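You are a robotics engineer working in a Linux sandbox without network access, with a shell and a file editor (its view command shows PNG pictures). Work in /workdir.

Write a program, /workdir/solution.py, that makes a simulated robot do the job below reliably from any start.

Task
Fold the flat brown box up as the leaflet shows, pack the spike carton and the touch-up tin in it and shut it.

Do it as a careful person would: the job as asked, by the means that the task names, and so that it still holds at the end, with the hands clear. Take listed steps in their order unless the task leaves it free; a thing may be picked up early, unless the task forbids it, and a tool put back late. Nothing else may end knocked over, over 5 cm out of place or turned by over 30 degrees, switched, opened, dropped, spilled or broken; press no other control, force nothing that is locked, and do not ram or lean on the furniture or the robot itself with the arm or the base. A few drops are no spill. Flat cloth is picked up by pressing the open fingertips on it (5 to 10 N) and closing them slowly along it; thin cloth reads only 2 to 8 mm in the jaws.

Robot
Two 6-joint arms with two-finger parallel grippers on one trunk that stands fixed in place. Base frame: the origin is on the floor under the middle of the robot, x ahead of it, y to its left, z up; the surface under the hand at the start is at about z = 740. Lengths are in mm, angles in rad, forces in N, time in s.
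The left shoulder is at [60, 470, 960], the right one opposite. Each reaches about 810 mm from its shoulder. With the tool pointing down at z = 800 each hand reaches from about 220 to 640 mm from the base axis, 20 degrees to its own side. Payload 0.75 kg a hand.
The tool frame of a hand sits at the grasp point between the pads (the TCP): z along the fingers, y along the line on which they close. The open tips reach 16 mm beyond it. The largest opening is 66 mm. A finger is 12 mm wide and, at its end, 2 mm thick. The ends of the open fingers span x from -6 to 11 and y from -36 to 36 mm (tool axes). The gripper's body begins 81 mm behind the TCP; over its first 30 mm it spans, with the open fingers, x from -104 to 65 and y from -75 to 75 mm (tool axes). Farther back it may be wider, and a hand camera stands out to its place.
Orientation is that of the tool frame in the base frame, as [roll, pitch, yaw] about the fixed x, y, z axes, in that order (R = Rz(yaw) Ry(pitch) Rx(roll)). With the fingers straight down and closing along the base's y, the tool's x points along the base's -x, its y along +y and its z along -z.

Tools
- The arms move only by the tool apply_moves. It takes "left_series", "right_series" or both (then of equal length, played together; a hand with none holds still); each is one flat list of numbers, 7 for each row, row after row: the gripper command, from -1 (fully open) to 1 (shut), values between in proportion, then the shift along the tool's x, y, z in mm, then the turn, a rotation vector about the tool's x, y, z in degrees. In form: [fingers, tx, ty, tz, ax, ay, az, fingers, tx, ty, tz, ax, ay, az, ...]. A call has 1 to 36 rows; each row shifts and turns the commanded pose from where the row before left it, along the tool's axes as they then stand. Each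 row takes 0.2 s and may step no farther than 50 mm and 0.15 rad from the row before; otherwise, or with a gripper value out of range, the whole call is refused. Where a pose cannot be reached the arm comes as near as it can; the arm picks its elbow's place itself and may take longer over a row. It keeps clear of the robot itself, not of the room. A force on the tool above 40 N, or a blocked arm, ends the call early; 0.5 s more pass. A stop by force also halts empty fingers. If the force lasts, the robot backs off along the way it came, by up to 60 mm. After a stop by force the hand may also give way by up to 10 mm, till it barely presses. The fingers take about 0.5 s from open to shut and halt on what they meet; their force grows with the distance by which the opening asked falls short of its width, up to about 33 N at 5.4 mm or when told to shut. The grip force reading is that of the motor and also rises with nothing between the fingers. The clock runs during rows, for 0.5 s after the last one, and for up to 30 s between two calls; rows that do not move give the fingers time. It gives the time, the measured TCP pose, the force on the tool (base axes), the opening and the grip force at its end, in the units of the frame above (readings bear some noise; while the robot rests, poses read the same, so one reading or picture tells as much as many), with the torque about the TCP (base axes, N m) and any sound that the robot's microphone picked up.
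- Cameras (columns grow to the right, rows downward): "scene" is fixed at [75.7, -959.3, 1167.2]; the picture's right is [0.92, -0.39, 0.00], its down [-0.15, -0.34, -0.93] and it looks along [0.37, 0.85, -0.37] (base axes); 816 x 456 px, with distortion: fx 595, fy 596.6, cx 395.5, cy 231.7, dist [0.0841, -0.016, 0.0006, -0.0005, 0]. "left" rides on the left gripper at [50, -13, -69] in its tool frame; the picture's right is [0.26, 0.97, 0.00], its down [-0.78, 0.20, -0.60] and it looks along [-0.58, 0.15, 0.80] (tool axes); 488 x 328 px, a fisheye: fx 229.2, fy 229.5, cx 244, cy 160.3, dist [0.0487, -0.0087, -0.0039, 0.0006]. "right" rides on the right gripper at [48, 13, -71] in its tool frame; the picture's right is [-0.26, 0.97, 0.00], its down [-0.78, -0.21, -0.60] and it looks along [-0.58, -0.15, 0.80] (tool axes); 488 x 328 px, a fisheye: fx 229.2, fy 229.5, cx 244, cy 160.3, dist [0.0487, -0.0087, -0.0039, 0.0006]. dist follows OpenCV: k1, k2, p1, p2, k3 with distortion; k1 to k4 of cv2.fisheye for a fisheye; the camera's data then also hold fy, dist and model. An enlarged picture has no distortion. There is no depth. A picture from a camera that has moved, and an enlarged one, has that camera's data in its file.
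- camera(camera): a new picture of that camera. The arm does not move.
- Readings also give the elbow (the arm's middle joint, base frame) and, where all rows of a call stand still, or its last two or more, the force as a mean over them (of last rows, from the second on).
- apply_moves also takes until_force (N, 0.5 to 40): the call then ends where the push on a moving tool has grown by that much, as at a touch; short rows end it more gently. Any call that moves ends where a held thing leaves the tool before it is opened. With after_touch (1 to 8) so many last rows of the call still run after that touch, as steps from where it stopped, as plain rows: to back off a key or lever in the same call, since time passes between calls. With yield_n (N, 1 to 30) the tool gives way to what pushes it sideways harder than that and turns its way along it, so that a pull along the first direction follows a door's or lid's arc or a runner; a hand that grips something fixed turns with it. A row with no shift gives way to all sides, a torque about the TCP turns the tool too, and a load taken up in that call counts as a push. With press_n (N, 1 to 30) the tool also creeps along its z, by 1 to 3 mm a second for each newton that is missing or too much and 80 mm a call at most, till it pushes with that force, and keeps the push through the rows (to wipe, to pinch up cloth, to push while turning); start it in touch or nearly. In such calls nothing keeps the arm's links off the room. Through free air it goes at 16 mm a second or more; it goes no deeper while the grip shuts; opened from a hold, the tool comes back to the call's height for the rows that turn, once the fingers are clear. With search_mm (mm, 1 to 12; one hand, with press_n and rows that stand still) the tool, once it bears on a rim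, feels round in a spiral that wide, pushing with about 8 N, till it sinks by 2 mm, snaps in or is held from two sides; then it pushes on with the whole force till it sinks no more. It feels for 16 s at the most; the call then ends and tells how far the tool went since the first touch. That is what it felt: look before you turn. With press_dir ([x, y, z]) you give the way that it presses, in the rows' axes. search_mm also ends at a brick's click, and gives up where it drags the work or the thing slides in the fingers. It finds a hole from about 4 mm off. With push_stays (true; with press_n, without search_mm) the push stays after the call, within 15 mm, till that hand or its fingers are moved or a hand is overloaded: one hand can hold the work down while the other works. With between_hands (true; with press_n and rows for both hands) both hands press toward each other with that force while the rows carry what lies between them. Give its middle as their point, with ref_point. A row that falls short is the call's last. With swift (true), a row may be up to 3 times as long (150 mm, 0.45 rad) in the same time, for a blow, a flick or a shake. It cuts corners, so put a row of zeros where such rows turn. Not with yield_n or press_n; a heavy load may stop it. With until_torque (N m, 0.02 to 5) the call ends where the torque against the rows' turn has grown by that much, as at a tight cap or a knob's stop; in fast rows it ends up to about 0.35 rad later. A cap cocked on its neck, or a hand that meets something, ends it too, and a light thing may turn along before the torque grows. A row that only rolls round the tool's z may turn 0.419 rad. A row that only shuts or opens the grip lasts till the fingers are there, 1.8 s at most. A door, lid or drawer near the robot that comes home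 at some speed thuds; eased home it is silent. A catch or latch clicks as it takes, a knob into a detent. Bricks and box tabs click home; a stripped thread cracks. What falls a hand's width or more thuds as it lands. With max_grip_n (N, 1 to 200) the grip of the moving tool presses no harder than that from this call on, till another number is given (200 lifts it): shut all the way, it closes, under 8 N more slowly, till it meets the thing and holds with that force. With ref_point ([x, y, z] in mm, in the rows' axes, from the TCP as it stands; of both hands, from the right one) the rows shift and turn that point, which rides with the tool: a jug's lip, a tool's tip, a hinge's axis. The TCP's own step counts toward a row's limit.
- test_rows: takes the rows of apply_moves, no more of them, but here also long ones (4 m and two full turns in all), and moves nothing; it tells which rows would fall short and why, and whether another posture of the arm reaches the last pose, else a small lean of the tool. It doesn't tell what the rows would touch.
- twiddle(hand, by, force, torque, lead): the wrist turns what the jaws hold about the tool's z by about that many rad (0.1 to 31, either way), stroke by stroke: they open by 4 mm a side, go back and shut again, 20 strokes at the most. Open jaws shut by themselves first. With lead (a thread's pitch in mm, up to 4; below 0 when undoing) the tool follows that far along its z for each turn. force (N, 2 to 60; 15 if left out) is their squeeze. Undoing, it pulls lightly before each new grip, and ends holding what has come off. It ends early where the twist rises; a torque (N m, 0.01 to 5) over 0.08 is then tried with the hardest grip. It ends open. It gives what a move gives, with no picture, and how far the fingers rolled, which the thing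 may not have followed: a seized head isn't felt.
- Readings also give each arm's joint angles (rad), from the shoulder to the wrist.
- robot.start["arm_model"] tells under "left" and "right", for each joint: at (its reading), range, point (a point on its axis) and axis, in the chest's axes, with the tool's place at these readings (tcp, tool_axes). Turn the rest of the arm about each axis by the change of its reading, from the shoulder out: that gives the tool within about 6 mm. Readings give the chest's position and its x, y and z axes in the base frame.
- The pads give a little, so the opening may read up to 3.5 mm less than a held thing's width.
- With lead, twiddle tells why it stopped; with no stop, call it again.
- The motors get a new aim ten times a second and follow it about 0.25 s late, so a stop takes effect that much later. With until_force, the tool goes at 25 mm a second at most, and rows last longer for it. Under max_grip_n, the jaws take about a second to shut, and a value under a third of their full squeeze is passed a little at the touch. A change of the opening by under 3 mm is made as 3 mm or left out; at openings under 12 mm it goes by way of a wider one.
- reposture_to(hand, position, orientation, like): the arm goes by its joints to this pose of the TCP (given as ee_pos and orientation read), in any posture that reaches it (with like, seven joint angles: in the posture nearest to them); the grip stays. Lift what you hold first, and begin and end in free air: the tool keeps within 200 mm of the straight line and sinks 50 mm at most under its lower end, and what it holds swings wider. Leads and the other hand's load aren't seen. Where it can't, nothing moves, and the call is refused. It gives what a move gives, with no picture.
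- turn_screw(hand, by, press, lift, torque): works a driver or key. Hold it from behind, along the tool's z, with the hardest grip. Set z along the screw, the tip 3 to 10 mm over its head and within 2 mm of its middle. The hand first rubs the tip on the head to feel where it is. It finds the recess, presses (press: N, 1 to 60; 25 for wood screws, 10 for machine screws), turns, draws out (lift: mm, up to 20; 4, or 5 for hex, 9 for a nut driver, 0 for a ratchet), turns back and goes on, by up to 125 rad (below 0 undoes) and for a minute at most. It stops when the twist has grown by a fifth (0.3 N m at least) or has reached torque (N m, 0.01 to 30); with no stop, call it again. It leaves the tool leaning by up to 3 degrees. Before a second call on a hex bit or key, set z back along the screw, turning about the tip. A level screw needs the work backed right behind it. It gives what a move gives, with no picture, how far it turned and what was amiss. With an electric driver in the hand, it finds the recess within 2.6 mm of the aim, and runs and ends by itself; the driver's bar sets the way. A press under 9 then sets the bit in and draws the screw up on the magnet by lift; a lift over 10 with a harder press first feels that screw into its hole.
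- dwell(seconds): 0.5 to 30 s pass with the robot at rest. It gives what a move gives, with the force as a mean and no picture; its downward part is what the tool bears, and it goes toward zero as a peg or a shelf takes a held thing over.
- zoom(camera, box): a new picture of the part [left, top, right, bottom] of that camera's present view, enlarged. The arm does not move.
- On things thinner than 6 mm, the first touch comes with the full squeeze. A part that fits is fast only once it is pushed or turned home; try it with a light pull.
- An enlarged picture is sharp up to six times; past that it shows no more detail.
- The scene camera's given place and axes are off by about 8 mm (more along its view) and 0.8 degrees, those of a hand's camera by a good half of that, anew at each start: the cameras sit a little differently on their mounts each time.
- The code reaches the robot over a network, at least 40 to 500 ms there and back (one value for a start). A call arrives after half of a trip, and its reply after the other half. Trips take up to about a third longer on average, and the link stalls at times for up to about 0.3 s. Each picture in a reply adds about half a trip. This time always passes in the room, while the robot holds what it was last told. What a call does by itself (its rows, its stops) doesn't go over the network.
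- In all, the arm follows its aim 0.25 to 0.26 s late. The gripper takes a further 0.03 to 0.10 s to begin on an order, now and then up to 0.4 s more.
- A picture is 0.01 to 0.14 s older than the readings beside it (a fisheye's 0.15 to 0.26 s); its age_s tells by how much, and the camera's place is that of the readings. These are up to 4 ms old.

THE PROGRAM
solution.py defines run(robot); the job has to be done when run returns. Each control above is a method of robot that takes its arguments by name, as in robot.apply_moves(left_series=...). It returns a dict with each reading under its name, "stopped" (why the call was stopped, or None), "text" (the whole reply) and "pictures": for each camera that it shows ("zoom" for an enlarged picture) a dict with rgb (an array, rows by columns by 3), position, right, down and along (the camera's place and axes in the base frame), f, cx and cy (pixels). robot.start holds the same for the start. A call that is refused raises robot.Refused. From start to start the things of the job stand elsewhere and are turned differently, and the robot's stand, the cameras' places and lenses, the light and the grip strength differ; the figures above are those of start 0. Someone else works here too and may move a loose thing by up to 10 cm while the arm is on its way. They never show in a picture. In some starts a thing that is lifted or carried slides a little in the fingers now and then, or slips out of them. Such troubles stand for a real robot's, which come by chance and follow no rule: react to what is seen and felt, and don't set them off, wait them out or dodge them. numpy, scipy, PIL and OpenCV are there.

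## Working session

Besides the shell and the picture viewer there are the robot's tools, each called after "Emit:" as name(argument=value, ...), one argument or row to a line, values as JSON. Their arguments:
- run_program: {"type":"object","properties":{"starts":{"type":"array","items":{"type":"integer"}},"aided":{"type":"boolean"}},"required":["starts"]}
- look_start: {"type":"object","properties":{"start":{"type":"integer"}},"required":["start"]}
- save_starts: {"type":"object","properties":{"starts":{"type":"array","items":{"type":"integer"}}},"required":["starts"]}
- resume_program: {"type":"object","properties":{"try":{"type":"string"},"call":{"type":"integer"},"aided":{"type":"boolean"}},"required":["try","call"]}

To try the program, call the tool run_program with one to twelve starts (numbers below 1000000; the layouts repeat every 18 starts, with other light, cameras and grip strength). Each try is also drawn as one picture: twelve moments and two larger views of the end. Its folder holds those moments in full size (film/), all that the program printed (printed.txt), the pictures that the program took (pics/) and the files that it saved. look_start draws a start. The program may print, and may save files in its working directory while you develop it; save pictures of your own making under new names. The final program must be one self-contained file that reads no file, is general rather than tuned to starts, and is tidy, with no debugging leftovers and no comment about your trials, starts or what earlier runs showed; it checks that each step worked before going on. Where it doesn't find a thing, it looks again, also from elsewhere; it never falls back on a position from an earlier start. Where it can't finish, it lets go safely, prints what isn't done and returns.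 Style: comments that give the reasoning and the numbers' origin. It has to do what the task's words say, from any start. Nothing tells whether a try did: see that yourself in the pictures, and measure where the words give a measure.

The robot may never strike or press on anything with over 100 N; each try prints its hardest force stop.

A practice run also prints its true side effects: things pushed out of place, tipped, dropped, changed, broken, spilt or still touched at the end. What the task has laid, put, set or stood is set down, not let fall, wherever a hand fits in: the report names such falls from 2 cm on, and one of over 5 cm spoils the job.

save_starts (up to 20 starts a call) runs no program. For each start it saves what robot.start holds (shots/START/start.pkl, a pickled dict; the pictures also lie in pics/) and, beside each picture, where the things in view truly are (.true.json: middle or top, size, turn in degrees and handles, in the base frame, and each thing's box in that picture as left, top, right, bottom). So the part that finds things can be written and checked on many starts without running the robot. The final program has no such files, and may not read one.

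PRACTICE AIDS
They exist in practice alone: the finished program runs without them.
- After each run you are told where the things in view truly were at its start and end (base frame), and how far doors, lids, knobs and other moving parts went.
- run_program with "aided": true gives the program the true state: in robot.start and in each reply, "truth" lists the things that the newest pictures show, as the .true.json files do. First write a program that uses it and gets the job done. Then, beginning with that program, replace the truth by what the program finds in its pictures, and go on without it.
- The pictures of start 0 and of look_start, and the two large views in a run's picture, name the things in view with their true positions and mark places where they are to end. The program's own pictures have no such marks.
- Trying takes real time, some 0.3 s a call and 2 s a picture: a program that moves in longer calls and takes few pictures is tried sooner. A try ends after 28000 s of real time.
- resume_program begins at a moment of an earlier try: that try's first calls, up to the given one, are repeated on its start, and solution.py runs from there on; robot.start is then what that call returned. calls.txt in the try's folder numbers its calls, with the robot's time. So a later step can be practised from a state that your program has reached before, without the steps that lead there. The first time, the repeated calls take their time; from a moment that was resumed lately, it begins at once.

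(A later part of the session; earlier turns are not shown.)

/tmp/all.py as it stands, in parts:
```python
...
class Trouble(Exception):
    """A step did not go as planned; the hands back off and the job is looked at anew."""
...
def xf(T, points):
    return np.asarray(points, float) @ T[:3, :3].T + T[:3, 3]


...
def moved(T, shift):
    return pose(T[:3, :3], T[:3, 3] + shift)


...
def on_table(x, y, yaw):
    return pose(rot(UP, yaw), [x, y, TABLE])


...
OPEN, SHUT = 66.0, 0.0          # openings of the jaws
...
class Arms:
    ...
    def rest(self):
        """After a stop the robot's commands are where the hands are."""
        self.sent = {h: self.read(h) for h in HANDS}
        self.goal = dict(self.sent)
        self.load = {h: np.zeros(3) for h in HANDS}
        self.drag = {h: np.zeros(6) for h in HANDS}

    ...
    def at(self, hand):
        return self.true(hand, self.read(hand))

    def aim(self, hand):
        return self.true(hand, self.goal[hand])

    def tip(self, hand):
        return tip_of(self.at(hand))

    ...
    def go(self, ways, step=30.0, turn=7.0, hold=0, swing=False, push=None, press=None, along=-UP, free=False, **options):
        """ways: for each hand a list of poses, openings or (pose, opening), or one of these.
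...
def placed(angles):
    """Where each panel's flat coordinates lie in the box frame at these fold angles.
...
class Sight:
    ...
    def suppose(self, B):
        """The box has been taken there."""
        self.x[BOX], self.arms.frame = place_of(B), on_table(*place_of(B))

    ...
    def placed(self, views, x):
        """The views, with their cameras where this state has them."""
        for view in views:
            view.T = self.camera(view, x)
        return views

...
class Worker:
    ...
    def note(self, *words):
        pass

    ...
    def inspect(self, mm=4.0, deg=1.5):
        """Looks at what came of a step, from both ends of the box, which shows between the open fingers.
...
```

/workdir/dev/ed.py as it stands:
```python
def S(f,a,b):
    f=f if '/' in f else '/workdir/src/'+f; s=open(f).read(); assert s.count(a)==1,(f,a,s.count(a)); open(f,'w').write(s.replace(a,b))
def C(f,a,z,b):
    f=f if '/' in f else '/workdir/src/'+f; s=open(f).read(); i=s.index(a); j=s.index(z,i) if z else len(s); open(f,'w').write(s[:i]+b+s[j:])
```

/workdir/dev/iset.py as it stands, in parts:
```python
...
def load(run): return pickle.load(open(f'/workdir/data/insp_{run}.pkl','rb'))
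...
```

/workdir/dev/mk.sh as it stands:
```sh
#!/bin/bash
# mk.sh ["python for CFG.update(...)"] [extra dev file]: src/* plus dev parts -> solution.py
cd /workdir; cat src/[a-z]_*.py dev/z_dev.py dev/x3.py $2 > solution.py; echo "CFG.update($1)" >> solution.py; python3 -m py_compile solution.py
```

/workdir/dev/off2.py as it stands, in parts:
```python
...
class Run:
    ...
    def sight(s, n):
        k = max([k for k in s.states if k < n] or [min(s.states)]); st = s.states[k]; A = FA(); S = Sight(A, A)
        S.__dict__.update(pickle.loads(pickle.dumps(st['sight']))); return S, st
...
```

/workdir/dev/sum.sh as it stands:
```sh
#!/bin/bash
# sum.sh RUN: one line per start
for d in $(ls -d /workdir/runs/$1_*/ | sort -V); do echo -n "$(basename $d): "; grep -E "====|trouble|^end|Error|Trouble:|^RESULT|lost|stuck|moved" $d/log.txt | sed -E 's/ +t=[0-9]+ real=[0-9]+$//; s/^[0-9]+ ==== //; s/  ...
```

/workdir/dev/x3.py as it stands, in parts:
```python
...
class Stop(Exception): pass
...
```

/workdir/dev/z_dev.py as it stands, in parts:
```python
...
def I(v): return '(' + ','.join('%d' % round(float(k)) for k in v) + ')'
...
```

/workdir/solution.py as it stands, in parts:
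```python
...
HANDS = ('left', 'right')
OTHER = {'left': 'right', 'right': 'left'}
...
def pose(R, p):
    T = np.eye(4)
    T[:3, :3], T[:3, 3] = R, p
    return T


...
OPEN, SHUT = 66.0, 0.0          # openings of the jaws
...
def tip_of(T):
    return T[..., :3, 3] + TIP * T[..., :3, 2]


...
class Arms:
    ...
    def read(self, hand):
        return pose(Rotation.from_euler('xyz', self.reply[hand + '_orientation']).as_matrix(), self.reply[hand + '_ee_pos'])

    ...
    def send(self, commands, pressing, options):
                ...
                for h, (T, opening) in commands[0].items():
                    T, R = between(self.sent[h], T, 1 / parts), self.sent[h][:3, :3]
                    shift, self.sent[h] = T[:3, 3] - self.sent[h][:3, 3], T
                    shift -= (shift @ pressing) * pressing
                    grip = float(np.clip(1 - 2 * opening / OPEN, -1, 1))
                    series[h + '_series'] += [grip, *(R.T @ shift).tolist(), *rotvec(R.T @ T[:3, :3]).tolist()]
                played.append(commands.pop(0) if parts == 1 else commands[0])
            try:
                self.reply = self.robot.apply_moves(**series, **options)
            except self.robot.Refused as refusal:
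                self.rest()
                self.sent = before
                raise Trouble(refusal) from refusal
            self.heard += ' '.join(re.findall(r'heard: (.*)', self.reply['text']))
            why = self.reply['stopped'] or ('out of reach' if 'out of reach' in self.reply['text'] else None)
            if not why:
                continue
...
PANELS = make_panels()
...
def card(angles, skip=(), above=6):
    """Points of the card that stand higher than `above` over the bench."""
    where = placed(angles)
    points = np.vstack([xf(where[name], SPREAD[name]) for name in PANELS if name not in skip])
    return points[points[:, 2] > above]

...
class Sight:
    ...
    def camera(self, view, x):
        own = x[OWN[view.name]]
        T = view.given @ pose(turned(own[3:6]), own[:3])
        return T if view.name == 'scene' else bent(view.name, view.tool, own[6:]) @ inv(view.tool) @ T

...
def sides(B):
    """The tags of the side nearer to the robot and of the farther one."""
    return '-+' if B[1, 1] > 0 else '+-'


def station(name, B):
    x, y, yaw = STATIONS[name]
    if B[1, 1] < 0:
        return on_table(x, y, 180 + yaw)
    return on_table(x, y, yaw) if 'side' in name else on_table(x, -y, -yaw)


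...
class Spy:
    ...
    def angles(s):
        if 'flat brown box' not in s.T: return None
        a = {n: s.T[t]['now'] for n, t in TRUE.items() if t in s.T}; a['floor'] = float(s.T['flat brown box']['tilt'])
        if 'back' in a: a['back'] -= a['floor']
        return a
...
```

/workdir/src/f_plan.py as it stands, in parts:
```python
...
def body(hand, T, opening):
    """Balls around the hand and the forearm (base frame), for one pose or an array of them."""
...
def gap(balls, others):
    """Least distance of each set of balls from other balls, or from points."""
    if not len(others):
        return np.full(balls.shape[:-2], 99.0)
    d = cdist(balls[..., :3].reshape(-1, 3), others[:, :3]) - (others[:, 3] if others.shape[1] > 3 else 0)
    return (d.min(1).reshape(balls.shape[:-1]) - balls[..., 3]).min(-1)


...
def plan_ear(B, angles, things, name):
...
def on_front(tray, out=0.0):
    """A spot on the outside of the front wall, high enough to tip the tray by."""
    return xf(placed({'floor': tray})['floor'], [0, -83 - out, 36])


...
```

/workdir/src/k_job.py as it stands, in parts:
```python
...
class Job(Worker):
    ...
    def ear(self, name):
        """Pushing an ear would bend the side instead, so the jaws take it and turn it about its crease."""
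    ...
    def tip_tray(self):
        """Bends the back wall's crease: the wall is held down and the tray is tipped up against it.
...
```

```bash
cd /workdir; dev/sum.sh 092; for s in 1004 1011; do echo "--- $s"; awk '/==== back wall/{f=1} /==== wing/{f=0} f' runs/092_start$s/log.txt | grep -v "^$" | cut -c1-150 | grep -v " slid " | head -75; done
```

```text
092_start1004: near;56 trouble (left hand):  40 N ;near;far;be+;be-;fe+;fe-;front bent;front wall;tabs;back wall;wing+;wing-;end n=431;
092_start1011: near;far;be+;be-;fe+;fe-;front bent;front wall;tabs;back wall;wing+;wing-;end n=404;
--- 1004
312 ==== back wall  t=645 real=513
312 slide (398,120,180) (0,-30) (0,270) | 
314 look left 1.00/126 err(3,-3,-1) d(0,0,0) WT-4 IW+4 | 
331 look all 1.00/616 err(3,-4,0) d(2,10,0) [] WT-4 IW+4 | box(393,113,-180)d(-5,-10,-1)
331 slide (398,120,180) (0,-30) (0,270) | 
333 look left 1.00/113 err(3,-4,0) d(0,0,0) WT-4 IW+4 | 
350 look all 1.00/612 err(3,-4,0) d(0,0,0) [] WT-4 IW+4 | box(395,123,-180)d(-2,-4,0)
350 plan m=20 left | 
352 look left 1.00/130 err(4,-4,0) d(0,0,0) WT-4 IW+4 | 
353 look right 1.00/112 err(3,-3,0) d(0,-2,0) WT-4 IW+4 | 
356 hold R(1,105,5)(2,1,-1) w0 f(0,2,22) | 
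359 tray L(-1,-72,68)(-1,-3,-9) w0 f(0,-8,-3) | FW=90 T=14
360 tray L(-8,-54,104)(-8,-8,-11) w0 f(0,-12,1) | WT=87 IW=92 T=23
361 tray L(-7,-19,139)(-7,-5,-4) w0 f(-1,-7,4) | WT=78 IW=101 fe-=91 be+=85 be-=85 T=40
362 tray L(-7,21,162)(-7,-4,-2) w0 f(1,-6,5) | be+=87 be-=87 T=56
363 tray L(-7,64,174)(-7,-5,-1) w0 f(1,-5,7) | T=71
364 tray L(-7,109,175)(-7,-4,0) w0 f(1,-3,7) | be+=89 be-=89 T=86
365 tray L(-7,108,175)(-7,-5,1) w0 f(0,0,8) | 
366 tray L(-7,65,174)(-7,-3,0) w0 f(-6,3,4) | T=71
367 tray L(-7,22,162)(-7,-3,-1) w0 f(-8,1,3) | be+=87 be-=87 T=56
368 tray L(-7,-15,142)(-7,-2,-1) w0 f(-6,0,4) | be+=85 be-=85 T=42
377 look all 1.00/510 err(3,-4,0) d(-1,1,0) [T=35 FW=87 BW=0 L=0] WT+12 IW-11 be--5 | T=35
--- 1011
285 ==== back wall  t=605 real=466
285 slide (398,120,180) (0,-30) (0,270) | 
287 look left 1.00/134 err(0,1,0) d(0,0,0) WT-6 IW+6 | 
304 look all 1.00/798 err(-1,1,1) d(0,12,1) [] WT-7 IW+6 | box(399,106,180)d(-3,-6,0)
304 slide (398,120,180) (0,-30) (0,270) | 
306 look left 1.00/108 err(-1,1,1) d(0,0,0) WT-7 IW+6 | 
323 look all 1.00/755 err(-1,1,1) d(0,0,0) [] WT-7 IW+6 | box(399,119,179)d(-1,-5,-1)
323 plan m=20 left | 
325 look left 1.00/150 err(-1,1,1) d(0,0,0) WT-7 IW+6 | 
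326 look right 1.00/110 err(-2,2,1) d(1,-1,0) WT-7 IW+6 | 
329 hold R(1,105,5)(1,1,0) w0 f(2,3,22) | box(400,121,179)d(-1,-2,0)
332 tray L(-1,-72,70)(-1,-2,-7) w0 f(0,-7,-2) | T=14
333 tray L(-6,-53,106)(-6,-6,-9) w0 f(1,-10,1) | WT=87 IW=92 T=24
334 tray L(-6,-17,139)(-6,-4,-4) w0 f(-1,-7,4) | WT=80 IW=99 be+=85 be-=85 T=41
335 tray L(-6,24,162)(-6,-2,-1) w0 f(2,-6,5) | be+=87 be-=87 T=57
336 tray L(-5,67,173)(-5,-1,0) w0 f(2,-6,7) | T=72
337 tray L(-4,111,173)(-4,-2,0) w0 f(2,-3,6) | be+=89 be-=89 T=87
338 tray L(-4,110,173)(-4,-2,0) w0 f(2,-1,9) | 
339 tray L(-5,70,174)(-5,1,0) w0 f(-5,2,4) | T=73
340 tray L(-6,24,162)(-6,-2,0) w0 f(-7,2,4) | be+=87 be-=87 T=57
341 tray L(-6,-12,143)(-6,0,0) w0 f(-5,-1,5) | be-=85 T=43
350 look all 0.99/546 err(0,1,0) d(-3,0,0) [T=35 FW=90 BW=0 L=0] WT+7 IW-8 be--4 | be+=84 T=36
```

```bash
cd /workdir; sed -n 344,376p runs/091_start1004/calls.txt | tr '\n' ';' | sed 's/apply_moves/m/g'; echo; sed -n 347,378p runs/092_start1004/calls.txt | tr '\n' ';' | sed 's/apply_moves/m/g'; cat src/[a-z]_*.py dev/z_dev.py > solution.py; cat >> solution.py <<'P'
def run(robot):
    r = robot.start
    T = {}
    for cam in 'scene', 'left', 'right':
        q = robot.camera(camera=cam)
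        for t in q.get('truth') or []: T[t['name'].replace('flat brown box ', '')] = t
    b = T['flat brown box']; print('box', b['centre'], b['yaw'], b['tilt'], {k: T[k]['now'] for k in ('front wall', 'wall top', 'inner wall', 'back wall', 'lid') if k in T})
    for h in HANDS:
        P = pose(Rotation.from_euler('xyz', r[h + '_orientation']).as_matrix(), r[h + '_ee_pos'])
        print(h, 'tip', I(tip_of(P)), 'z', P[:3, 2].round(2) * 100, 'y', P[:3, 1].round(2) * 100, 'f', I(r[h + '_ft_force']), r[h + '_gripper_width'])
P
python3 - <<'P'
import pickle,numpy as np
exec(open('/workdir/solution.py').read())
for e in pickle.load(open('/workdir/runs/092_start1004/rec.pkl','rb')):
    if 354<=e['n']<=361:
        r=e['r']; out=[]
        for h in HANDS:
            P = pose(Rotation.from_euler('xyz', r[h + '_orientation']).as_matrix(), r[h + '_ee_pos'])
            out+=[h, I(tip_of(P)), I(P[:3, 2] * 100), I(P[:3, 1] * 100), I(r[h + '_ft_force'])]
        print(e['n'],*out,I(e['place']),e['angles']['floor'])
P
```

```text
344 681.7 s m;345 683.3 s m;346 685.7 s m;347 686.0 s camera;348 686.4 s camera;349 686.9 s camera;350 693.5 s m;351 693.8 s camera;352 694.4 s camera;353 697.0 s m;354 699.2 s m;355 702.4 s m;356 704.0 s m;357 706.2 s m;358 708.8 s m;359 711.4 s m;360 714.0 s m;361 716.6 s m;362 719.2 s m;363 721.9 s m;364 725.9 s m;365 728.5 s m;366 731.3 s m;367 733.9 s m;368 735.9 s m;369 737.1 s m;370 739.1 s m;371 740.7 s m;372 743.3 s m;373 749.0 s m;374 749.3 s camera;375 749.8 s camera;376 750.2 s camera;
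347 698.7 s m;348 699.0 s camera;349 699.4 s camera;350 699.9 s camera;351 706.6 s m;352 706.9 s camera;353 707.4 s camera;354 710.1 s m;355 712.3 s m;356 715.5 s m;357 717.1 s m;358 719.3 s m;359 721.9 s m;360 724.5 s m;361 727.1 s m;362 729.8 s m;363 732.4 s m;364 735.0 s m;365 739.0 s m;366 741.6 s m;367 744.2 s m;368 746.8 s m;369 748.9 s m;370 750.0 s m;371 752.0 s m;372 753.6 s m;373 755.5 s m;374 761.2 s m;375 761.5 s camera;376 761.9 s camera;377 762.4 s camera;378 777.5 s m;354 left (393,223,777) (-2,-61,-79) (69,56,-45) (1,-1,2) right (381,23,755) (0,52,-85) (83,47,29) (-4,-4,2) (395,123,-180) 0.0
355 left (393,223,777) (-2,-61,-79) (69,56,-46) (1,-1,2) right (378,22,737) (0,52,-85) (83,48,29) (-2,-3,4) (395,123,-180) 0.0
356 left (393,223,776) (-2,-61,-79) (69,56,-46) (0,-1,1) right (379,23,737) (1,52,-85) (81,49,31) (0,-2,22) (395,124,-180) 0.0
357 left (392,208,776) (-2,-62,-79) (69,56,-46) (-4,2,3) right (379,23,737) (1,52,-85) (81,49,31) (0,-1,23) (395,124,-180) 0.0
358 left (394,205,776) (-1,-62,-78) (69,56,-46) (-3,6,3) right (379,23,737) (1,52,-85) (81,49,31) (-1,-1,23) (395,124,-180) 0.0
359 left (394,194,807) (-2,-61,-79) (67,58,-46) (0,8,-3) right (379,23,737) (1,52,-85) (81,49,31) (0,-3,23) (396,124,180) 14.0
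360 left (400,177,842) (0,-61,-79) (66,59,-46) (0,12,1) right (379,23,737) (1,52,-85) (81,49,31) (-1,-2,23) (396,124,180) 23.0
361 left (401,142,876) (0,-61,-79) (67,59,-45) (1,7,4) right (379,23,737) (1,52,-85) (81,49,31) (-1,-2,23) (396,124,180) 40.0
```

Emit:
resume_program(
  try="091_start1004",
  call=358,
  aided=true,
)

```text
start 1004: the program ran to its end; ended at 710 s after 3 calls; force stops 1, the hardest at 40 N; side effects: kit box front is still touched; kit box back is still touched; picture: runs/093_start1004/film.png
truly, at the start (base frame, mm): flat brown box middle [418.0, -67.0, 742.0], turned 175.0 degrees; spike carton middle [605.0, 207.0, 750.0], turned 147.0 degrees; flat brown box inside top [418.0, -69.0, 743.0], turned 175.0 degrees; touch-up tin middle [421.0, 228.0, 750.0], turned -140.0 degrees; flat brown box inner wall middle [433.0, 100.0, 742.0], turned to 0.0 degrees (shut 90.0, open 0.0); flat brown box wall top middle [431.0, 70.0, 742.0], turned to -0.0 degrees (shut 90.0, open 0.0); flat brown box right front ear middle [315.0, 50.0, 742.0], turned to -0.0 degrees (shut 90.0, open 0.0); flat brown box front wall middle [428.0, 41.0, 742.0], turned to 0.0 degrees (shut 90.0, open 0.0); flat brown box right back ear middle [296.0, -164.0, 742.0], turned to -0.0 degrees (shut 90.0, open 0.0); flat brown box right side middle [306.0, -57.0, 742.0], turned to -0.0 degrees (shut 90.0, open 0.0); flat brown box back wall middle [409.0, -175.0, 742.0], turned to -0.1 degrees (shut 90.0, open 0.0); flat brown box left front ear middle [541.0, 30.0, 742.0], turned to -0.0 degrees (shut 90.0, open 0.0); flat brown box right lid wing middle [298.0, -272.0, 741.0], turned to -0.0 degrees (shut 90.0, open 0.0); flat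 brown box lid middle [400.0, -278.0, 741.0], turned to 0.1 degrees (shut 90.0, open 0.0); flat brown box left back ear middle [522.0, -184.0, 742.0], turned to -0.0 degrees (shut 90.0, open 0.0); flat brown box left side middle [531.0, -77.0, 742.0], turned to -0.0 degrees (shut 90.0, open 0.0)
truly, at the end (base frame, mm): flat brown box middle [395.0, 121.0, 758.0], turned -180.0 degrees; spike carton middle [605.0, 207.0, 750.0], turned 147.0 degrees; flat brown box inside top [395.0, 119.0, 759.0], turned -180.0 degrees; touch-up tin middle [517.0, 292.0, 750.0], turned -140.0 degrees; flat brown box back wall middle [395.0, 15.0, 741.0], turned to 11.8 degrees (shut 90.0, open 0.0); flat brown box wall top middle [395.0, 186.0, 826.0], turned to 92.5 degrees (shut 90.0, open 0.0); flat brown box front wall middle [395.0, 195.0, 801.0], turned to 90.5 degrees (shut 90.0, open 0.0); flat brown box inner wall middle [395.0, 188.0, 799.0], turned to 86.7 degrees (shut 90.0, open 0.0); flat brown box left front ear middle [453.0, 192.0, 800.0], turned to 90.1 degrees (shut 90.0, open 0.0); flat brown box right front ear middle [338.0, 192.0, 800.0], turned to 90.0 degrees (shut 90.0, open 0.0); flat brown box left back ear middle [454.0, 32.0, 767.0], turned to 75.3 degrees (shut 90.0, open 0.0); flat brown box right back ear middle [338.0, 35.0, 767.0], turned to 81.5 degrees (shut 90.0, open 0.0); flat brown box lid middle [395.0, -88.0, 742.0], turned to 0.1 degrees (shut 90.0, open 0.0); flat brown box left side middle [482.0, 116.0, 784.0], turned to 89.3 degrees (shut 90.0, open 0.0); flat brown box right side middle [309.0, 116.0, 784.0], turned to 90.3 degrees (shut 90.0, open 0.0); flat brown box right lid wing middle [293.0, -92.0, 742.0], turned to 0.4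 degrees (shut 90.0, open 0.0)
truly, parts that move: flat brown box inner wall turns from 90 (shut) to 0 (open) degrees: 0 at the start, 0 to 109.5 on the way, 86.7 at the end; flat brown box wall top turns from 90 (shut) to 0 (open) degrees: -0 at the start, -0.2 to 98.5 on the way, 92.5 at the end; flat brown box right front ear turns from 90 (shut) to 0 (open) degrees: -0 at the start, -77.4 to 141.1 on the way, 90 at the end; flat brown box front wall turns from 90 (shut) to 0 (open) degrees: 0 at the start, 0 to 91.3 on the way, 90.5 at the end; flat brown box right back ear turns from 90 (shut) to 0 (open) degrees: -0 at the start, -77.4 to 141.5 on the way, 81.5 at the end; flat brown box right side turns from 90 (shut) to 0 (open) degrees: -0 at the start, -0 to 160.8 on the way, 90.3 at the end; flat brown box back wall turns from 90 (shut) to 0 (open) degrees: -0.1 at the start, -1.5 to 11.8 on the way, 11.8 at the end; flat brown box left front ear turns from 90 (shut) to 0 (open) degrees: -0 at the start, -78.8 to 137.6 on the way, 90.1 at the end
box [395.0, 121.0, 758.0] -180.0 12 {'front wall': 90.5, 'wall top': 92.5, 'inner wall': 86.7, 'back wall': 11.8, 'lid': 0.1}
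left tip (394,195,808) z [ -2. -62. -79.] y [ 66.  58. -47.] f (1,8,-4) 0.0
right tip (381,24,736) z [  1.  53. -85.] y [81. 50. 32.] f (-4,-4,24) 0.0
```

Emit:
resume_program(
  try="091_start1004",
  call=359,
  aided=true,
)

```text
start 1004: the program ran to its end; ended at 713 s after 3 calls; force stops 0; side effects: kit box back is still touched; picture: runs/094_start1004/film.png
truly, at the start (base frame, mm): flat brown box middle [418.0, -67.0, 742.0], turned 175.0 degrees; spike carton middle [605.0, 207.0, 750.0], turned 147.0 degrees; flat brown box inside top [418.0, -69.0, 743.0], turned 175.0 degrees; touch-up tin middle [421.0, 228.0, 750.0], turned -140.0 degrees; flat brown box inner wall middle [433.0, 100.0, 742.0], turned to 0.0 degrees (shut 90.0, open 0.0); flat brown box wall top middle [431.0, 70.0, 742.0], turned to -0.0 degrees (shut 90.0, open 0.0); flat brown box right front ear middle [315.0, 50.0, 742.0], turned to -0.0 degrees (shut 90.0, open 0.0); flat brown box front wall middle [428.0, 41.0, 742.0], turned to 0.0 degrees (shut 90.0, open 0.0); flat brown box right back ear middle [296.0, -164.0, 742.0], turned to -0.0 degrees (shut 90.0, open 0.0); flat brown box right side middle [306.0, -57.0, 742.0], turned to -0.0 degrees (shut 90.0, open 0.0); flat brown box back wall middle [409.0, -175.0, 742.0], turned to -0.1 degrees (shut 90.0, open 0.0); flat brown box left front ear middle [541.0, 30.0, 742.0], turned to -0.0 degrees (shut 90.0, open 0.0); flat brown box right lid wing middle [298.0, -272.0, 741.0], turned to -0.0 degrees (shut 90.0, open 0.0); flat brown box lid middle [400.0, -278.0, 741.0], turned to 0.1 degrees (shut 90.0, open 0.0); flat brown box left back ear middle [522.0, -184.0, 742.0], turned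 to -0.0 degrees (shut 90.0, open 0.0); flat brown box left side middle [531.0, -77.0, 742.0], turned to -0.0 degrees (shut 90.0, open 0.0)
truly, at the end (base frame, mm): flat brown box middle [395.0, 123.0, 741.0], turned -180.0 degrees; spike carton middle [605.0, 207.0, 750.0], turned 147.0 degrees; flat brown box inside top [395.0, 121.0, 743.0], turned -180.0 degrees; touch-up tin middle [517.0, 292.0, 750.0], turned -140.0 degrees; flat brown box back wall middle [395.0, 15.0, 741.0], turned to 0.0 degrees (shut 90.0, open 0.0); flat brown box left back ear middle [454.0, 38.0, 768.0], turned to 75.7 degrees (shut 90.0, open 0.0); flat brown box right back ear middle [338.0, 41.0, 768.0], turned to 81.5 degrees (shut 90.0, open 0.0); flat brown box wall top middle [395.0, 202.0, 795.0], turned to 86.6 degrees (shut 90.0, open 0.0); flat brown box inner wall middle [395.0, 198.0, 769.0], turned to 92.6 degrees (shut 90.0, open 0.0); flat brown box lid middle [395.0, -88.0, 742.0], turned to 0.3 degrees (shut 90.0, open 0.0); flat brown box front wall middle [395.0, 205.0, 768.0], turned to 89.5 degrees (shut 90.0, open 0.0); flat brown box right front ear middle [338.0, 202.0, 768.0], turned to 89.6 degrees (shut 90.0, open 0.0); flat brown box left front ear middle [453.0, 202.0, 769.0], turned to 89.6 degrees (shut 90.0, open 0.0); flat brown box right side middle [309.0, 123.0, 768.0], turned to 90.2 degrees (shut 90.0, open 0.0); flat brown box left side middle [482.0, 123.0, 768.0], turned to 89.0 degrees (shut 90.0, open 0.0); flat brown box right lid wing middle [293.0, -92.0, 742.0], turned to 0.4 degrees (shut 90.0, open 0.0)
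truly, parts that move: flat brown box inner wall turns from 90 (shut) to 0 (open) degrees: 0 at the start, 0 to 92.6 on the way, 92.6 at the end; flat brown box wall top turns from 90 (shut) to 0 (open) degrees: -0 at the start, -0 to 92.9 on the way, 86.6 at the end; flat brown box right front ear turns from 90 (shut) to 0 (open) degrees: -0 at the start, -0 to 90 on the way, 89.6 at the end; flat brown box front wall turns from 90 (shut) to 0 (open) degrees: 0 at the start, 0 to 90.5 on the way, 89.5 at the end; flat brown box right back ear turns from 90 (shut) to 0 (open) degrees: -0 at the start, -0 to 81.5 on the way, 81.5 at the end; flat brown box right side turns from 90 (shut) to 0 (open) degrees: -0 at the start, -0 to 90.3 on the way, 90.2 at the end; flat brown box back wall turns from 90 (shut) to 0 (open) degrees: -0.1 at the start, -0.1 to 11.5 on the way, 0 at the end; flat brown box left front ear turns from 90 (shut) to 0 (open) degrees: -0 at the start, -0 to 90 on the way, 89.6 at the end
box [395.0, 123.0, 741.0] -180.0 0 {'front wall': 89.5, 'wall top': 86.6, 'inner wall': 92.6, 'back wall': 0.0, 'lid': 0.3}
left tip (382,156,843) z [ -6. -62. -79.] y [ 69.  55. -48.] f (1,-1,-5) 0.0
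right tip (381,24,736) z [  1.  53. -85.] y [81. 49. 32.] f (-3,-4,23) 0.0
```

```bash
cd /workdir; cat > /tmp/hk.py <<'P'
def hook(s):
    s.arms.reply = s.spy.robot.start; s.arms.rest(); s.arms.opening = dict.fromkeys(HANDS, OPEN)
    s.sight.suppose(on_table(395, 123, 180)); s.inspect(10, 4)
    s.what = 'back wall'; s.tip_tray(); raise Stop()
P
dev/mk.sh "resume=('092_start1004',312),first='back wall',hook=hook" /tmp/hk.py; grep -h "look all.*be[+-]=" runs/08[79]_*/log.txt | grep -E "\[S[+-]=[0-9]+ be" | sed -E 's/.*\[S.=[0-9]+ be.=([0-9]+)\].*\|.*be.=([0-9]+).*/\1 \2/' | awk 'NF==2{print $2}' | sort -n | uniq -c | tr '\n' ';'
```

```text
      2 79;     14 80;     12 81;     19 82;      1 83;
```

Emit:
resume_program(
  try="091_start1004",
  call=346,
  aided=true,
)

```text
start 1004: the program ran to its end; ended at 752 s after 31 calls; force stops 1, the hardest at 40 N; side effects: none; picture: runs/095_start1004/film.png
truly, at the start (base frame, mm): flat brown box middle [418.0, -67.0, 742.0], turned 175.0 degrees; spike carton middle [605.0, 207.0, 750.0], turned 147.0 degrees; flat brown box inside top [418.0, -69.0, 743.0], turned 175.0 degrees; touch-up tin middle [421.0, 228.0, 750.0], turned -140.0 degrees; flat brown box inner wall middle [433.0, 100.0, 742.0], turned to 0.0 degrees (shut 90.0, open 0.0); flat brown box wall top middle [431.0, 70.0, 742.0], turned to -0.0 degrees (shut 90.0, open 0.0); flat brown box right front ear middle [315.0, 50.0, 742.0], turned to -0.0 degrees (shut 90.0, open 0.0); flat brown box front wall middle [428.0, 41.0, 742.0], turned to 0.0 degrees (shut 90.0, open 0.0); flat brown box right back ear middle [296.0, -164.0, 742.0], turned to -0.0 degrees (shut 90.0, open 0.0); flat brown box right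 side middle [306.0, -57.0, 742.0], turned to -0.0 degrees (shut 90.0, open 0.0); flat brown box back wall middle [409.0, -175.0, 742.0], turned to -0.1 degrees (shut 90.0, open 0.0); flat brown box left front ear middle [541.0, 30.0, 742.0], turned to -0.0 degrees (shut 90.0, open 0.0); flat brown box right lid wing middle [298.0, -272.0, 741.0], turned to -0.0 degrees (shut 90.0, open 0.0); flat brown box lid middle [400.0, -278.0, 741.0], turned to 0.1 degrees (shut 90.0, open 0.0); flat brown box left back ear middle [522.0, -184.0, 742.0], turned to -0.0 degrees (shut 90.0, open 0.0); flat brown box left side middle [531.0, -77.0, 742.0], turned to -0.0 degrees (shut 90.0, open 0.0)
truly, at the end (base frame, mm): flat brown box middle [404.0, 119.0, 742.0], turned -179.0 degrees; spike carton middle [605.0, 207.0, 750.0], turned 147.0 degrees; flat brown box inside top [404.0, 117.0, 743.0], turned -179.0 degrees; touch-up tin middle [517.0, 292.0, 750.0], turned -140.0 degrees; flat brown box wall top middle [403.0, 197.0, 795.0], turned to 87.3 degrees (shut 90.0, open 0.0); flat brown box lid middle [407.0, -92.0, 741.0], turned to 0.0 degrees (shut 90.0, open 0.0); flat brown box lid flap middle [408.0, -191.0, 742.0], turned to 0.2 degrees (shut 90.0, open 0.0); flat brown box front wall middle [403.0, 201.0, 768.0], turned to 89.5 degrees (shut 90.0, open 0.0); flat brown box inner wall middle [403.0, 194.0, 769.0], turned to 91.9 degrees (shut 90.0, open 0.0); flat brown box right front ear middle [346.0, 197.0, 768.0], turned to 89.6 degrees (shut 90.0, open 0.0); flat brown box right lid wing middle [304.0, -97.0, 742.0], turned to 0.4 degrees (shut 90.0, open 0.0); flat brown box left front ear middle [461.0, 198.0, 768.0], turned to 89.6 degrees (shut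 90.0, open 0.0); flat brown box left lid wing middle [509.0, -95.0, 742.0], turned to 0.3 degrees (shut 90.0, open 0.0); flat brown box back wall middle [406.0, 11.0, 742.0], turned to -0.0 degrees (shut 90.0, open 0.0); flat brown box right back ear middle [348.0, 36.0, 768.0], turned to 81.5 degrees (shut 90.0, open 0.0); flat brown box left back ear middle [464.0, 34.0, 768.0], turned to 75.6 degrees (shut 90.0, open 0.0)
truly, parts that move: flat brown box inner wall turns from 90 (shut) to 0 (open) degrees: 0 at the start, 0 to 109.5 on the way, 91.9 at the end; flat brown box wall top turns from 90 (shut) to 0 (open) degrees: -0 at the start, -0.2 to 98.5 on the way, 87.3 at the end; flat brown box right front ear turns from 90 (shut) to 0 (open) degrees: -0 at the start, -77.4 to 141.1 on the way, 89.6 at the end; flat brown box front wall turns from 90 (shut) to 0 (open) degrees: 0 at the start, 0 to 91.3 on the way, 89.5 at the end; flat brown box right back ear turns from 90 (shut) to 0 (open) degrees: -0 at the start, -77.4 to 141.5 on the way, 81.5 at the end; flat brown box right side turns from 90 (shut) to 0 (open) degrees: -0 at the start, -0 to 160.8 on the way, 90.2 at the end; flat brown box back wall turns from 90 (shut) to 0 (open) degrees: -0.1 at the start, -1.5 to 11.3 on the way, -0 at the end; flat brown box left front ear turns from 90 (shut) to 0 (open) degrees: -0 at the start, -78.8 to 137.6 on the way, 89.6 at the end
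```

```bash
cd /workdir; cut -c1-150 runs/095_start1004/log.txt | head -30; python3 - <<'P'
import pickle,glob
# true back-ear angles just before tipping, and the tray's angle after the first two segments
for d in sorted(glob.glob('runs/08[3-9]_*')):
    try: st=pickle.load(open(d+'/states.pkl','rb'))
    except Exception: continue
    ns=[n for n in st if st[n]['what']=='back wall']
    if not ns: continue
    T=st[ns[0]]['T']; print(len(ns),*[round(T[k]['now']) for k in ('left back ear','right back ear') if k in T],end=' | ')
P
```

```text
316 look all 1.00/620 err(3,-4,0) d(-3,4,0) [] WT-5 IW+6 be-+5 | FW=90 WT=95 IW=84 S+=90 S-=90 fe+=90 fe-=90 be+=82 be-=75 box(395,123,180) ton(605,20
316 plan m=20 left | 
318 look left 1.00/135 err(4,-5,0) d(0,0,0) WT-5 IW+6 be-+5 | 
319 look right 0.99/114 err(3,-3,0) d(1,-2,0) WT-5 IW+6 be-+5 | 
322 hold R(0,104,5)(0,0,0) w0 f(1,2,22) | box(397,125,-180)d(-2,-2,0)
325 tray L(-1,-76,69)(0,-3,-9) w0 f(0,-9,-2) | T=11
326 tray L(11,-37,104)(11,-1,-2) w0 f(-1,-1,-4) | WT=87 IW=92 T=0
327 tray L(12,14,120)(12,2,2) w0 f(4,-4,0) | 
328 tray L(12,60,111)(12,-2,-1) w0 f(4,-3,2) | 
329 tray L(8,104,92)(9,-7,-1) w0 f(4,-4,2) | 
330 tray L(-7,129,77)(-7,-24,2) w0 f(13,-23,14) | box(411,116,180)d(-14,9,0)
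331 tray L(-8,129,78)(-7,-23,5) w0 f(7,-14,10) | 
332 tray L(4,99,57)(4,-8,0) w0 f(-5,4,-4) | 
333 tray L(3,62,35)(4,-3,-1) w0 f(-4,4,-3) | 
334 tray L(3,41,20)(4,14,7) w0 f(-1,3,7) | 
343 look all 1.00/712 err(3,-4,0) d(-9,5,1) [T=0 FW=88 BW=0 L=0] be-+4 | box(404,119,-179)d(7,-3,1)
end n=343 t=750 real=58
1 82 80 | 1 80 81 | 1 80 81 | 1 81 80 | 1 80 82 | 1 79 81 | 1 82 80 | 1 78 81 | 1 81 80 | 1 81 81 | 1 80 81 | 1 81 79 | 1 82 80 | 1 81 79 | 1 74 81 | 1 80 81 | 1 81 80 | 1 81 79 | 1 75 81 | 1 80 81 | 1 82 80 | 1 80 82 | 1 81 81 | 1 74 82 | 1 80 81 | 1 81 80 | 1 81 79 | 1 80 81 | 1 82 80 | 1 82 80 | 1 82 80 | 1 81 80 | 1 80 82 | 1 80 81 | 1 81 80 | 1 80 81 | 1 82 80 | 1 79 81 | 1 80 82 | 1 81 80 | 1 80 81 | 1 81 80 | 1 81 80 | 1 79 80 | 1 80 81 | 1 80 81 | 1 81 80 | 1 80 81 | 
```

```bash
cd /workdir; cat > /tmp/p.py <<'P'
exec(open('/workdir/dev/ed.py').read())
S('f_plan.py','''    """A spot on the outside of the front wall, high enough to tip the tray by."""
    return xf(placed({'floor': tray})['floor'], [0, -83 - out, 36])''','''    """A spot on the outside of the front wall; a fingertip that tips the tray by it slides up by about 10 mm."""
    return xf(placed({'floor': tray})['floor'], [0, -83 - out, 30])''')
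S('k_job.py','''        self.go({hand: at(3)}, step=5, free=True)
        self.go({hand: [self.aim(hand)] * 3}, press=5, along=inward(first), hold=4)
''','''        self.go({hand: at(3)}, step=5, free=True)
        self.go({hand: [self.aim(hand)] * 3}, press=8, along=inward(first), hold=4)
''')
S('k_job.py','''            # The push leads the wall's normal by 12 degrees, which keeps the fingertip from sliding off.
            lead = (start + end) / 2 + 12
            self.go({hand: moved(self.aim(hand), on_front(end) - on_front(start))}, press=6 if end >= start else 3, step=5,
                    along=inward(lead), push={hand: 1.5 * (end > start) * inward(lead - 90)}, hold=15 * (start == end))
            self.note('tray', hand)
''','''            # Friction does the lifting, so the push is hardest till the crease has given, and leads the wall's normal by 12 degrees.
            lead, newtons = (start + end) / 2 + 12, 3 if end < start else 9 if end <= 30 else 6
            self.go({hand: moved(self.aim(hand), on_front(end) - on_front(start))}, press=newtons, step=5,
                    along=inward(lead), push={hand: 1.5 * (end > start) * inward(lead - 90)}, hold=15 * (start == end))
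            self.note('tray', hand, float((self.tip(hand) - on_front(end)) @ inward(end)))
            if (self.tip(hand) - on_front(end)) @ inward(end) > 22:
                raise Trouble('the fingertip has slid off the wall')
''')
P
python3 /tmp/p.py; dev/mk.sh "resume=('092_start1004',312),first='back wall',hook=hook" /tmp/hk.py; for f in runs/08[3-9]_*/log.txt; do grep -HE "be[+-]=7[0-6]" $f | sed -E 's/look.*\|/look |/' | grep -E "\|.*be[+-]=7[0-6]" | cut -c1-150 | head -1; done
```

```text
runs/084_start41/log.txt:150 hold R(-22,43,6)(3,3,0) w0 f(0,-1,15) | be-=76 box(353,-99,-178)d(0,0,-1)
runs/084_start49/log.txt:580 look | FW=51 WT=34 IW=76 fe+=85 fe-=86 be+=73 box(387,77,-178)d(0,-18,-1)
runs/084_start50/log.txt:165 hold R(-22,42,7)(4,2,0) w0 f(-3,-2,18) | be-=75
runs/085_start35/log.txt:220 hold R(-22,42,7)(3,2,0) w0 f(3,0,17) | be-=74
```

Emit:
resume_program(
  try="091_start1004",
  call=346,
  aided=true,
)

```text
start 1004: the program ran to its end; ended at 752 s after 31 calls; force stops 0; side effects: none; picture: runs/096_start1004/film.png
truly, at the start (base frame, mm): flat brown box middle [418.0, -67.0, 742.0], turned 175.0 degrees; spike carton middle [605.0, 207.0, 750.0], turned 147.0 degrees; flat brown box inside top [418.0, -69.0, 743.0], turned 175.0 degrees; touch-up tin middle [421.0, 228.0, 750.0], turned -140.0 degrees; flat brown box inner wall middle [433.0, 100.0, 742.0], turned to 0.0 degrees (shut 90.0, open 0.0); flat brown box wall top middle [431.0, 70.0, 742.0], turned to -0.0 degrees (shut 90.0, open 0.0); flat brown box right front ear middle [315.0, 50.0, 742.0], turned to -0.0 degrees (shut 90.0, open 0.0); flat brown box front wall middle [428.0, 41.0, 742.0], turned to 0.0 degrees (shut 90.0, open 0.0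); flat brown box right back ear middle [296.0, -164.0, 742.0], turned to -0.0 degrees (shut 90.0, open 0.0); flat brown box right side middle [306.0, -57.0, 742.0], turned to -0.0 degrees (shut 90.0, open 0.0); flat brown box back wall middle [409.0, -175.0, 742.0], turned to -0.1 degrees (shut 90.0, open 0.0); flat brown box left front ear middle [541.0, 30.0, 742.0], turned to -0.0 degrees (shut 90.0, open 0.0); flat brown box right lid wing middle [298.0, -272.0, 741.0], turned to -0.0 degrees (shut 90.0, open 0.0); flat brown box lid middle [400.0, -278.0, 741.0], turned to 0.1 degrees (shut 90.0, open 0.0); flat brown box left back ear middle [522.0, -184.0, 742.0], turned to -0.0 degrees (shut 90.0, open 0.0); flat brown box left side middle [531.0, -77.0, 742.0], turned to -0.0 degrees (shut 90.0, open 0.0)
truly, at the end (base frame, mm): flat brown box middle [396.0, 113.0, 784.0], turned -180.0 degrees; spike carton middle [605.0, 207.0, 750.0], turned 147.0 degrees; flat brown box inside top [396.0, 111.0, 785.0], turned -180.0 degrees; touch-up tin middle [517.0, 292.0, 750.0], turned -140.0 degrees; flat brown box wall top middle [396.0, 185.0, 882.0], turned to 52.8 degrees (shut 90.0, open 0.0); flat brown box inner wall middle [396.0, 157.0, 878.0], turned to 57.7 degrees (shut 90.0, open 0.0); flat brown box front wall middle [396.0, 185.0, 854.0], turned to 52.8 degrees (shut 90.0, open 0.0); flat brown box right front ear middle [338.0, 167.0, 850.0], turned to 85.9 degrees (shut 90.0, open 0.0); flat brown box left front ear middle [456.0, 167.0, 851.0], turned to 84.2 degrees (shut 90.0, open 0.0); flat brown box lid middle [397.0, -86.0, 742.0], turned to -0.3 degrees (shut 90.0, open 0.0); flat brown box lid flap middle [397.0, -185.0, 742.0],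 turned to 0.2 degrees (shut 90.0, open 0.0); flat brown box left lid wing middle [499.0, -89.0, 742.0], turned to 0.3 degrees (shut 90.0, open 0.0); flat brown box right lid wing middle [294.0, -90.0, 742.0], turned to 0.4 degrees (shut 90.0, open 0.0); flat brown box right side middle [309.0, 99.0, 807.0], turned to 88.0 degrees (shut 90.0, open 0.0); flat brown box left side middle [485.0, 99.0, 807.0], turned to 85.7 degrees (shut 90.0, open 0.0); flat brown box left back ear middle [456.0, 27.0, 765.0], turned to 79.8 degrees (shut 90.0, open 0.0)
truly, parts that move: flat brown box inner wall turns from 90 (shut) to 0 (open) degrees: 0 at the start, 0 to 101.5 on the way, 57.7 at the end; flat brown box wall top turns from 90 (shut) to 0 (open) degrees: -0 at the start, -0 to 94.8 on the way, 52.8 at the end; flat brown box right front ear turns from 90 (shut) to 0 (open) degrees: -0 at the start, -0 to 98.1 on the way, 85.9 at the end; flat brown box front wall turns from 90 (shut) to 0 (open) degrees: 0 at the start, 0 to 90.7 on the way, 52.8 at the end; flat brown box right back ear turns from 90 (shut) to 0 (open) degrees: -0 at the start, -0 to 88.7 on the way, 82.2 at the end; flat brown box right side turns from 90 (shut) to 0 (open) degrees: -0 at the start, -0 to 90.3 on the way, 88 at the end; flat brown box back wall turns from 90 (shut) to 0 (open) degrees: -0.1 at the start, -0.1 to 80 on the way, 31.9 at the end; flat brown box left front ear turns from 90 (shut) to 0 (open) degrees: -0 at the start, -0 to 96.3 on the way, 84.2 at the end
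```

```bash
cd /workdir; cut -c1-150 runs/096_start1004/log.txt | tail -n +5 | head -30
```

```text
322 hold R(0,103,5)(1,-1,0) w0 f(4,4,22) | box(396,125,-180)d(-1,-2,0)
325 tray L(0,-80,64)(0,-3,-8) w0 f(0,-13,-2) -7.5 | WT=92 IW=87 T=12
326 tray L(-5,-65,100)(-5,-8,-11) w0 f(-2,-14,0) -11.6 | WT=78 IW=102 S-=88 be-=76 T=19
327 tray L(-4,-27,137)(-4,-3,-3) w0 f(-2,-6,4) -8.2 | WT=54 IW=62 S+=88 S-=86 fe+=98 fe-=96 be+=83 be-=80 T=35
328 tray L(-3,14,160)(-3,-1,0) w0 f(1,-6,6) -6.9 | fe-=95 be+=86 be-=84 T=50
329 tray L(-2,56,173)(-2,-1,0) w0 f(1,-5,7) -7.6 | be+=87 be-=86 T=65
330 tray L(-2,100,174)(-2,-1,0) w0 f(2,-3,7) -8.3 | be-=88 T=80
331 tray L(-2,99,174)(-2,-1,0) w0 f(1,-2,6) -8.4 | 
332 tray L(-2,57,173)(-2,1,0) w0 f(-3,1,1) -7.6 | fe+=93 be-=86 T=66
333 tray L(-3,16,161)(-3,2,0) w0 f(-6,2,3) -6.8 | fe+=91 be-=84 T=51
334 tray L(-3,-22,141)(-3,2,1) w0 f(-6,-1,3) -7.2 | fe+=94 be+=84 be-=81 T=37
343 look all 0.99/522 err(4,-4,0) d(-2,0,0) [T=31 FW=52 BW=0 L=0] WT+37 IW+32 fe++4 fe-+6 | FW=53 WT=53 IW=58 fe+=86 fe-=84 T=32
end n=343 t=750 real=60
```

```bash
cd /workdir; cat > /tmp/p.py <<'P'
exec(open('/workdir/dev/ed.py').read())
S('f_plan.py','''    """A spot on the outside of the front wall; a fingertip that tips the tray by it slides up by about 10 mm."""
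    return xf(placed({'floor': tray})['floor'], [0, -83 - out, 30])''','''    """A spot on the outside of the front wall, high enough to tip the tray by."""
    return xf(placed({'floor': tray})['floor'], [0, -83 - out, 36])''')
S('k_job.py','''press=8, along=inward(first), hold=4)''','''press=5, along=inward(first), hold=4)''')
C('k_job.py','''            # Friction does the lifting''','''        self.go({hand: moved(self.aim(hand), -42''','''            # The push leads the wall's normal by 12 degrees, lest the fingertip slide off; 9 N would spring the wall open.
            lead = (start + end) / 2 + 12
            self.go({hand: moved(self.aim(hand), on_front(end) - on_front(start))}, press=6 if end >= start else 3, step=5,
                    along=inward(lead), push={hand: 1.5 * (end > start) * inward(lead - 90)}, hold=15 * (start == end))
            self.note('tray', hand, float((self.tip(hand) - on_front(end)) @ inward(end)))
            if (self.tip(hand) - on_front(end)) @ inward(end) > 20:
                raise Trouble('the fingertip has slid off the wall')
''')
S('k_job.py','''        The box then rests on its lid, so that wings and flap can be folded on the bench."""
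''','''        The box then rests on its lid, so that wings and flap can be folded on the bench. If the tray
        has not come up, a back ear may jut over the wall and jam it, so both are bent in once more."""
        for tag in sides(self.B) * (self.tried % 3 == 1 and self.angles['floor'] + self.angles['back'] < 10):
            self.ear('back ear' + tag)
''')
P
python3 /tmp/p.py; cat > /tmp/hk.py <<'P'
def hook(s):
    s.arms.reply = s.spy.robot.start; s.arms.rest(); s.arms.opening = dict.fromkeys(HANDS, OPEN)
    s.sight.suppose(on_table(395, 123, 180)); s.inspect(10, 4)
P
dev/mk.sh "resume=('092_start1004',312),first='back wall',stop='wing+',hook=hook" /tmp/hk.py
cat > /tmp/ears.py <<'P'
import pickle
exec(open('/workdir/solution.py').read())
fx=np.zeros((0,3))
for B0 in on_table(400,0,0), on_table(400,0,180):
  near,far=sides(B0)
  for where in 'far side','ears':
    a={**dict.fromkeys(PANELS,0.),'side+':92,'side-':92,**{n:-42 for n in PANELS if 'ear' in n}}
    out=[]
    for name in 'back ear' + near, 'back ear' + far, 'front ear' + near, 'front ear' + far:
        B=station(where,B0); m,how=plan_ear(B,a,fx,name)
        if how:
            hand,grip,holder=how; balls=body(OTHER[hand],B@holder,SHUT)
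            out.append((name[0]+name[-1],round(m),hand[0],I(tip_of(holder)[:2]),'gap',round(float(gap(balls,xf(B,card(a,skip=[name])))))))
        a[name]=81
    print(near,where,*out)
P
python3 /tmp/ears.py
```

```text
- far side ('b-', 9, 'l', '(25,-40)', 'gap', 23) ('f-', 11, 'r', '(0,55)', 'gap', 7) ('f+', 15, 'r', '(0,55)', 'gap', 7)
- ears ('b-', 18, 'l', '(25,-40)', 'gap', 22) ('b+', 29, 'l', '(-25,-60)', 'gap', 22) ('f-', 17, 'r', '(0,55)', 'gap', 11) ('f+', 17, 'r', '(0,55)', 'gap', 11)
+ far side ('b+', 20, 'r', '(0,-55)', 'gap', 23) ('b-', 23, 'r', '(25,-60)', 'gap', 26) ('f+', 9, 'l', '(-25,40)', 'gap', 3)
+ ears ('b+', 18, 'r', '(-25,-40)', 'gap', 22) ('b-', 29, 'r', '(25,-60)', 'gap', 22) ('f+', 17, 'l', '(0,55)', 'gap', 11) ('f-', 17, 'l', '(0,55)', 'gap', 11)
```

Emit:
resume_program(
  try="091_start1004",
  call=346,
  aided=true,
)

```text
start 1004: the program ran to its end; ended at 924 s after 108 calls; force stops 0; side effects: none; picture: runs/097_start1004/film.png
truly, at the start (base frame, mm): flat brown box middle [418.0, -67.0, 742.0], turned 175.0 degrees; spike carton middle [605.0, 207.0, 750.0], turned 147.0 degrees; flat brown box inside top [418.0, -69.0, 743.0], turned 175.0 degrees; touch-up tin middle [421.0, 228.0, 750.0], turned -140.0 degrees; flat brown box inner wall middle [433.0, 100.0, 742.0], turned to 0.0 degrees (shut 90.0, open 0.0); flat brown box wall top middle [431.0, 70.0, 742.0], turned to -0.0 degrees (shut 90.0, open 0.0); flat brown box right front ear middle [315.0, 50.0, 742.0], turned to -0.0 degrees (shut 90.0, open 0.0); flat brown box front wall middle [428.0, 41.0, 742.0], turned to 0.0 degrees (shut 90.0, open 0.0); flat brown box right back ear middle [296.0, -164.0, 742.0], turned to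 -0.0 degrees (shut 90.0, open 0.0); flat brown box right side middle [306.0, -57.0, 742.0], turned to -0.0 degrees (shut 90.0, open 0.0); flat brown box back wall middle [409.0, -175.0, 742.0], turned to -0.1 degrees (shut 90.0, open 0.0); flat brown box left front ear middle [541.0, 30.0, 742.0], turned to -0.0 degrees (shut 90.0, open 0.0); flat brown box right lid wing middle [298.0, -272.0, 741.0], turned to -0.0 degrees (shut 90.0, open 0.0); flat brown box lid middle [400.0, -278.0, 741.0], turned to 0.1 degrees (shut 90.0, open 0.0); flat brown box left back ear middle [522.0, -184.0, 742.0], turned to -0.0 degrees (shut 90.0, open 0.0); flat brown box left side middle [531.0, -77.0, 742.0], turned to -0.0 degrees (shut 90.0, open 0.0)
truly, at the end (base frame, mm): flat brown box middle [375.0, -1.0, 793.0], turned -177.0 degrees; spike carton middle [605.0, 207.0, 750.0], turned 147.0 degrees; flat brown box inside top [375.0, -3.0, 793.0], turned -177.0 degrees; touch-up tin middle [517.0, 292.0, 750.0], turned -140.0 degrees; flat brown box wall top middle [374.0, 27.0, 884.0], turned to 81.9 degrees (shut 90.0, open 0.0); flat brown box front wall middle [373.0, 46.0, 865.0], turned to 89.5 degrees (shut 90.0, open 0.0); flat brown box inner wall middle [373.0, 40.0, 861.0], turned to 97.3 degrees (shut 90.0, open 0.0); flat brown box right front ear middle [315.0, 40.0, 863.0], turned to 89.6 degrees (shut 90.0, open 0.0); flat brown box lid middle [386.0, -193.0, 742.0], turned to -0.0 degrees (shut 90.0, open 0.0); flat brown box lid flap middle [392.0, -292.0, 742.0], turned to 0.2 degrees (shut 90.0, open 0.0); flat brown box right lid wing middle [284.0, -203.0, 742.0], turned to 0.5 degrees (shut 90.0, open 0.0); flat brown box left lid wing middle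 [489.0, -191.0, 742.0], turned to 0.3 degrees (shut 90.0, open 0.0); flat brown box left side middle [463.0, -12.0, 814.0], turned to 88.8 degrees (shut 90.0, open 0.0); flat brown box right side middle [289.0, -22.0, 814.0], turned to 88.9 degrees (shut 90.0, open 0.0); flat brown box right back ear middle [322.0, -84.0, 763.0], turned to 84.9 degrees (shut 90.0, open 0.0); flat brown box left back ear middle [438.0, -77.0, 763.0], turned to 84.8 degrees (shut 90.0, open 0.0)
truly, parts that move: flat brown box inner wall turns from 90 (shut) to 0 (open) degrees: 0 at the start, 0 to 97.4 on the way, 97.3 at the end; flat brown box wall top turns from 90 (shut) to 0 (open) degrees: -0 at the start, -0 to 94.8 on the way, 81.9 at the end; flat brown box right front ear turns from 90 (shut) to 0 (open) degrees: -0 at the start, -0 to 90.1 on the way, 89.6 at the end; flat brown box front wall turns from 90 (shut) to 0 (open) degrees: 0 at the start, 0 to 90.5 on the way, 89.5 at the end; flat brown box right back ear turns from 90 (shut) to 0 (open) degrees: -0 at the start, -0 to 124.9 on the way, 84.9 at the end; flat brown box right side turns from 90 (shut) to 0 (open) degrees: -0 at the start, -0 to 90.3 on the way, 88.9 at the end; flat brown box back wall turns from 90 (shut) to 0 (open) degrees: -0.1 at the start, -2.7 to 91.2 on the way, 39 at the end; flat brown box left front ear turns from 90 (shut) to 0 (open) degrees: -0 at the start, -0 to 90.8 on the way, 89.6 at the end
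```

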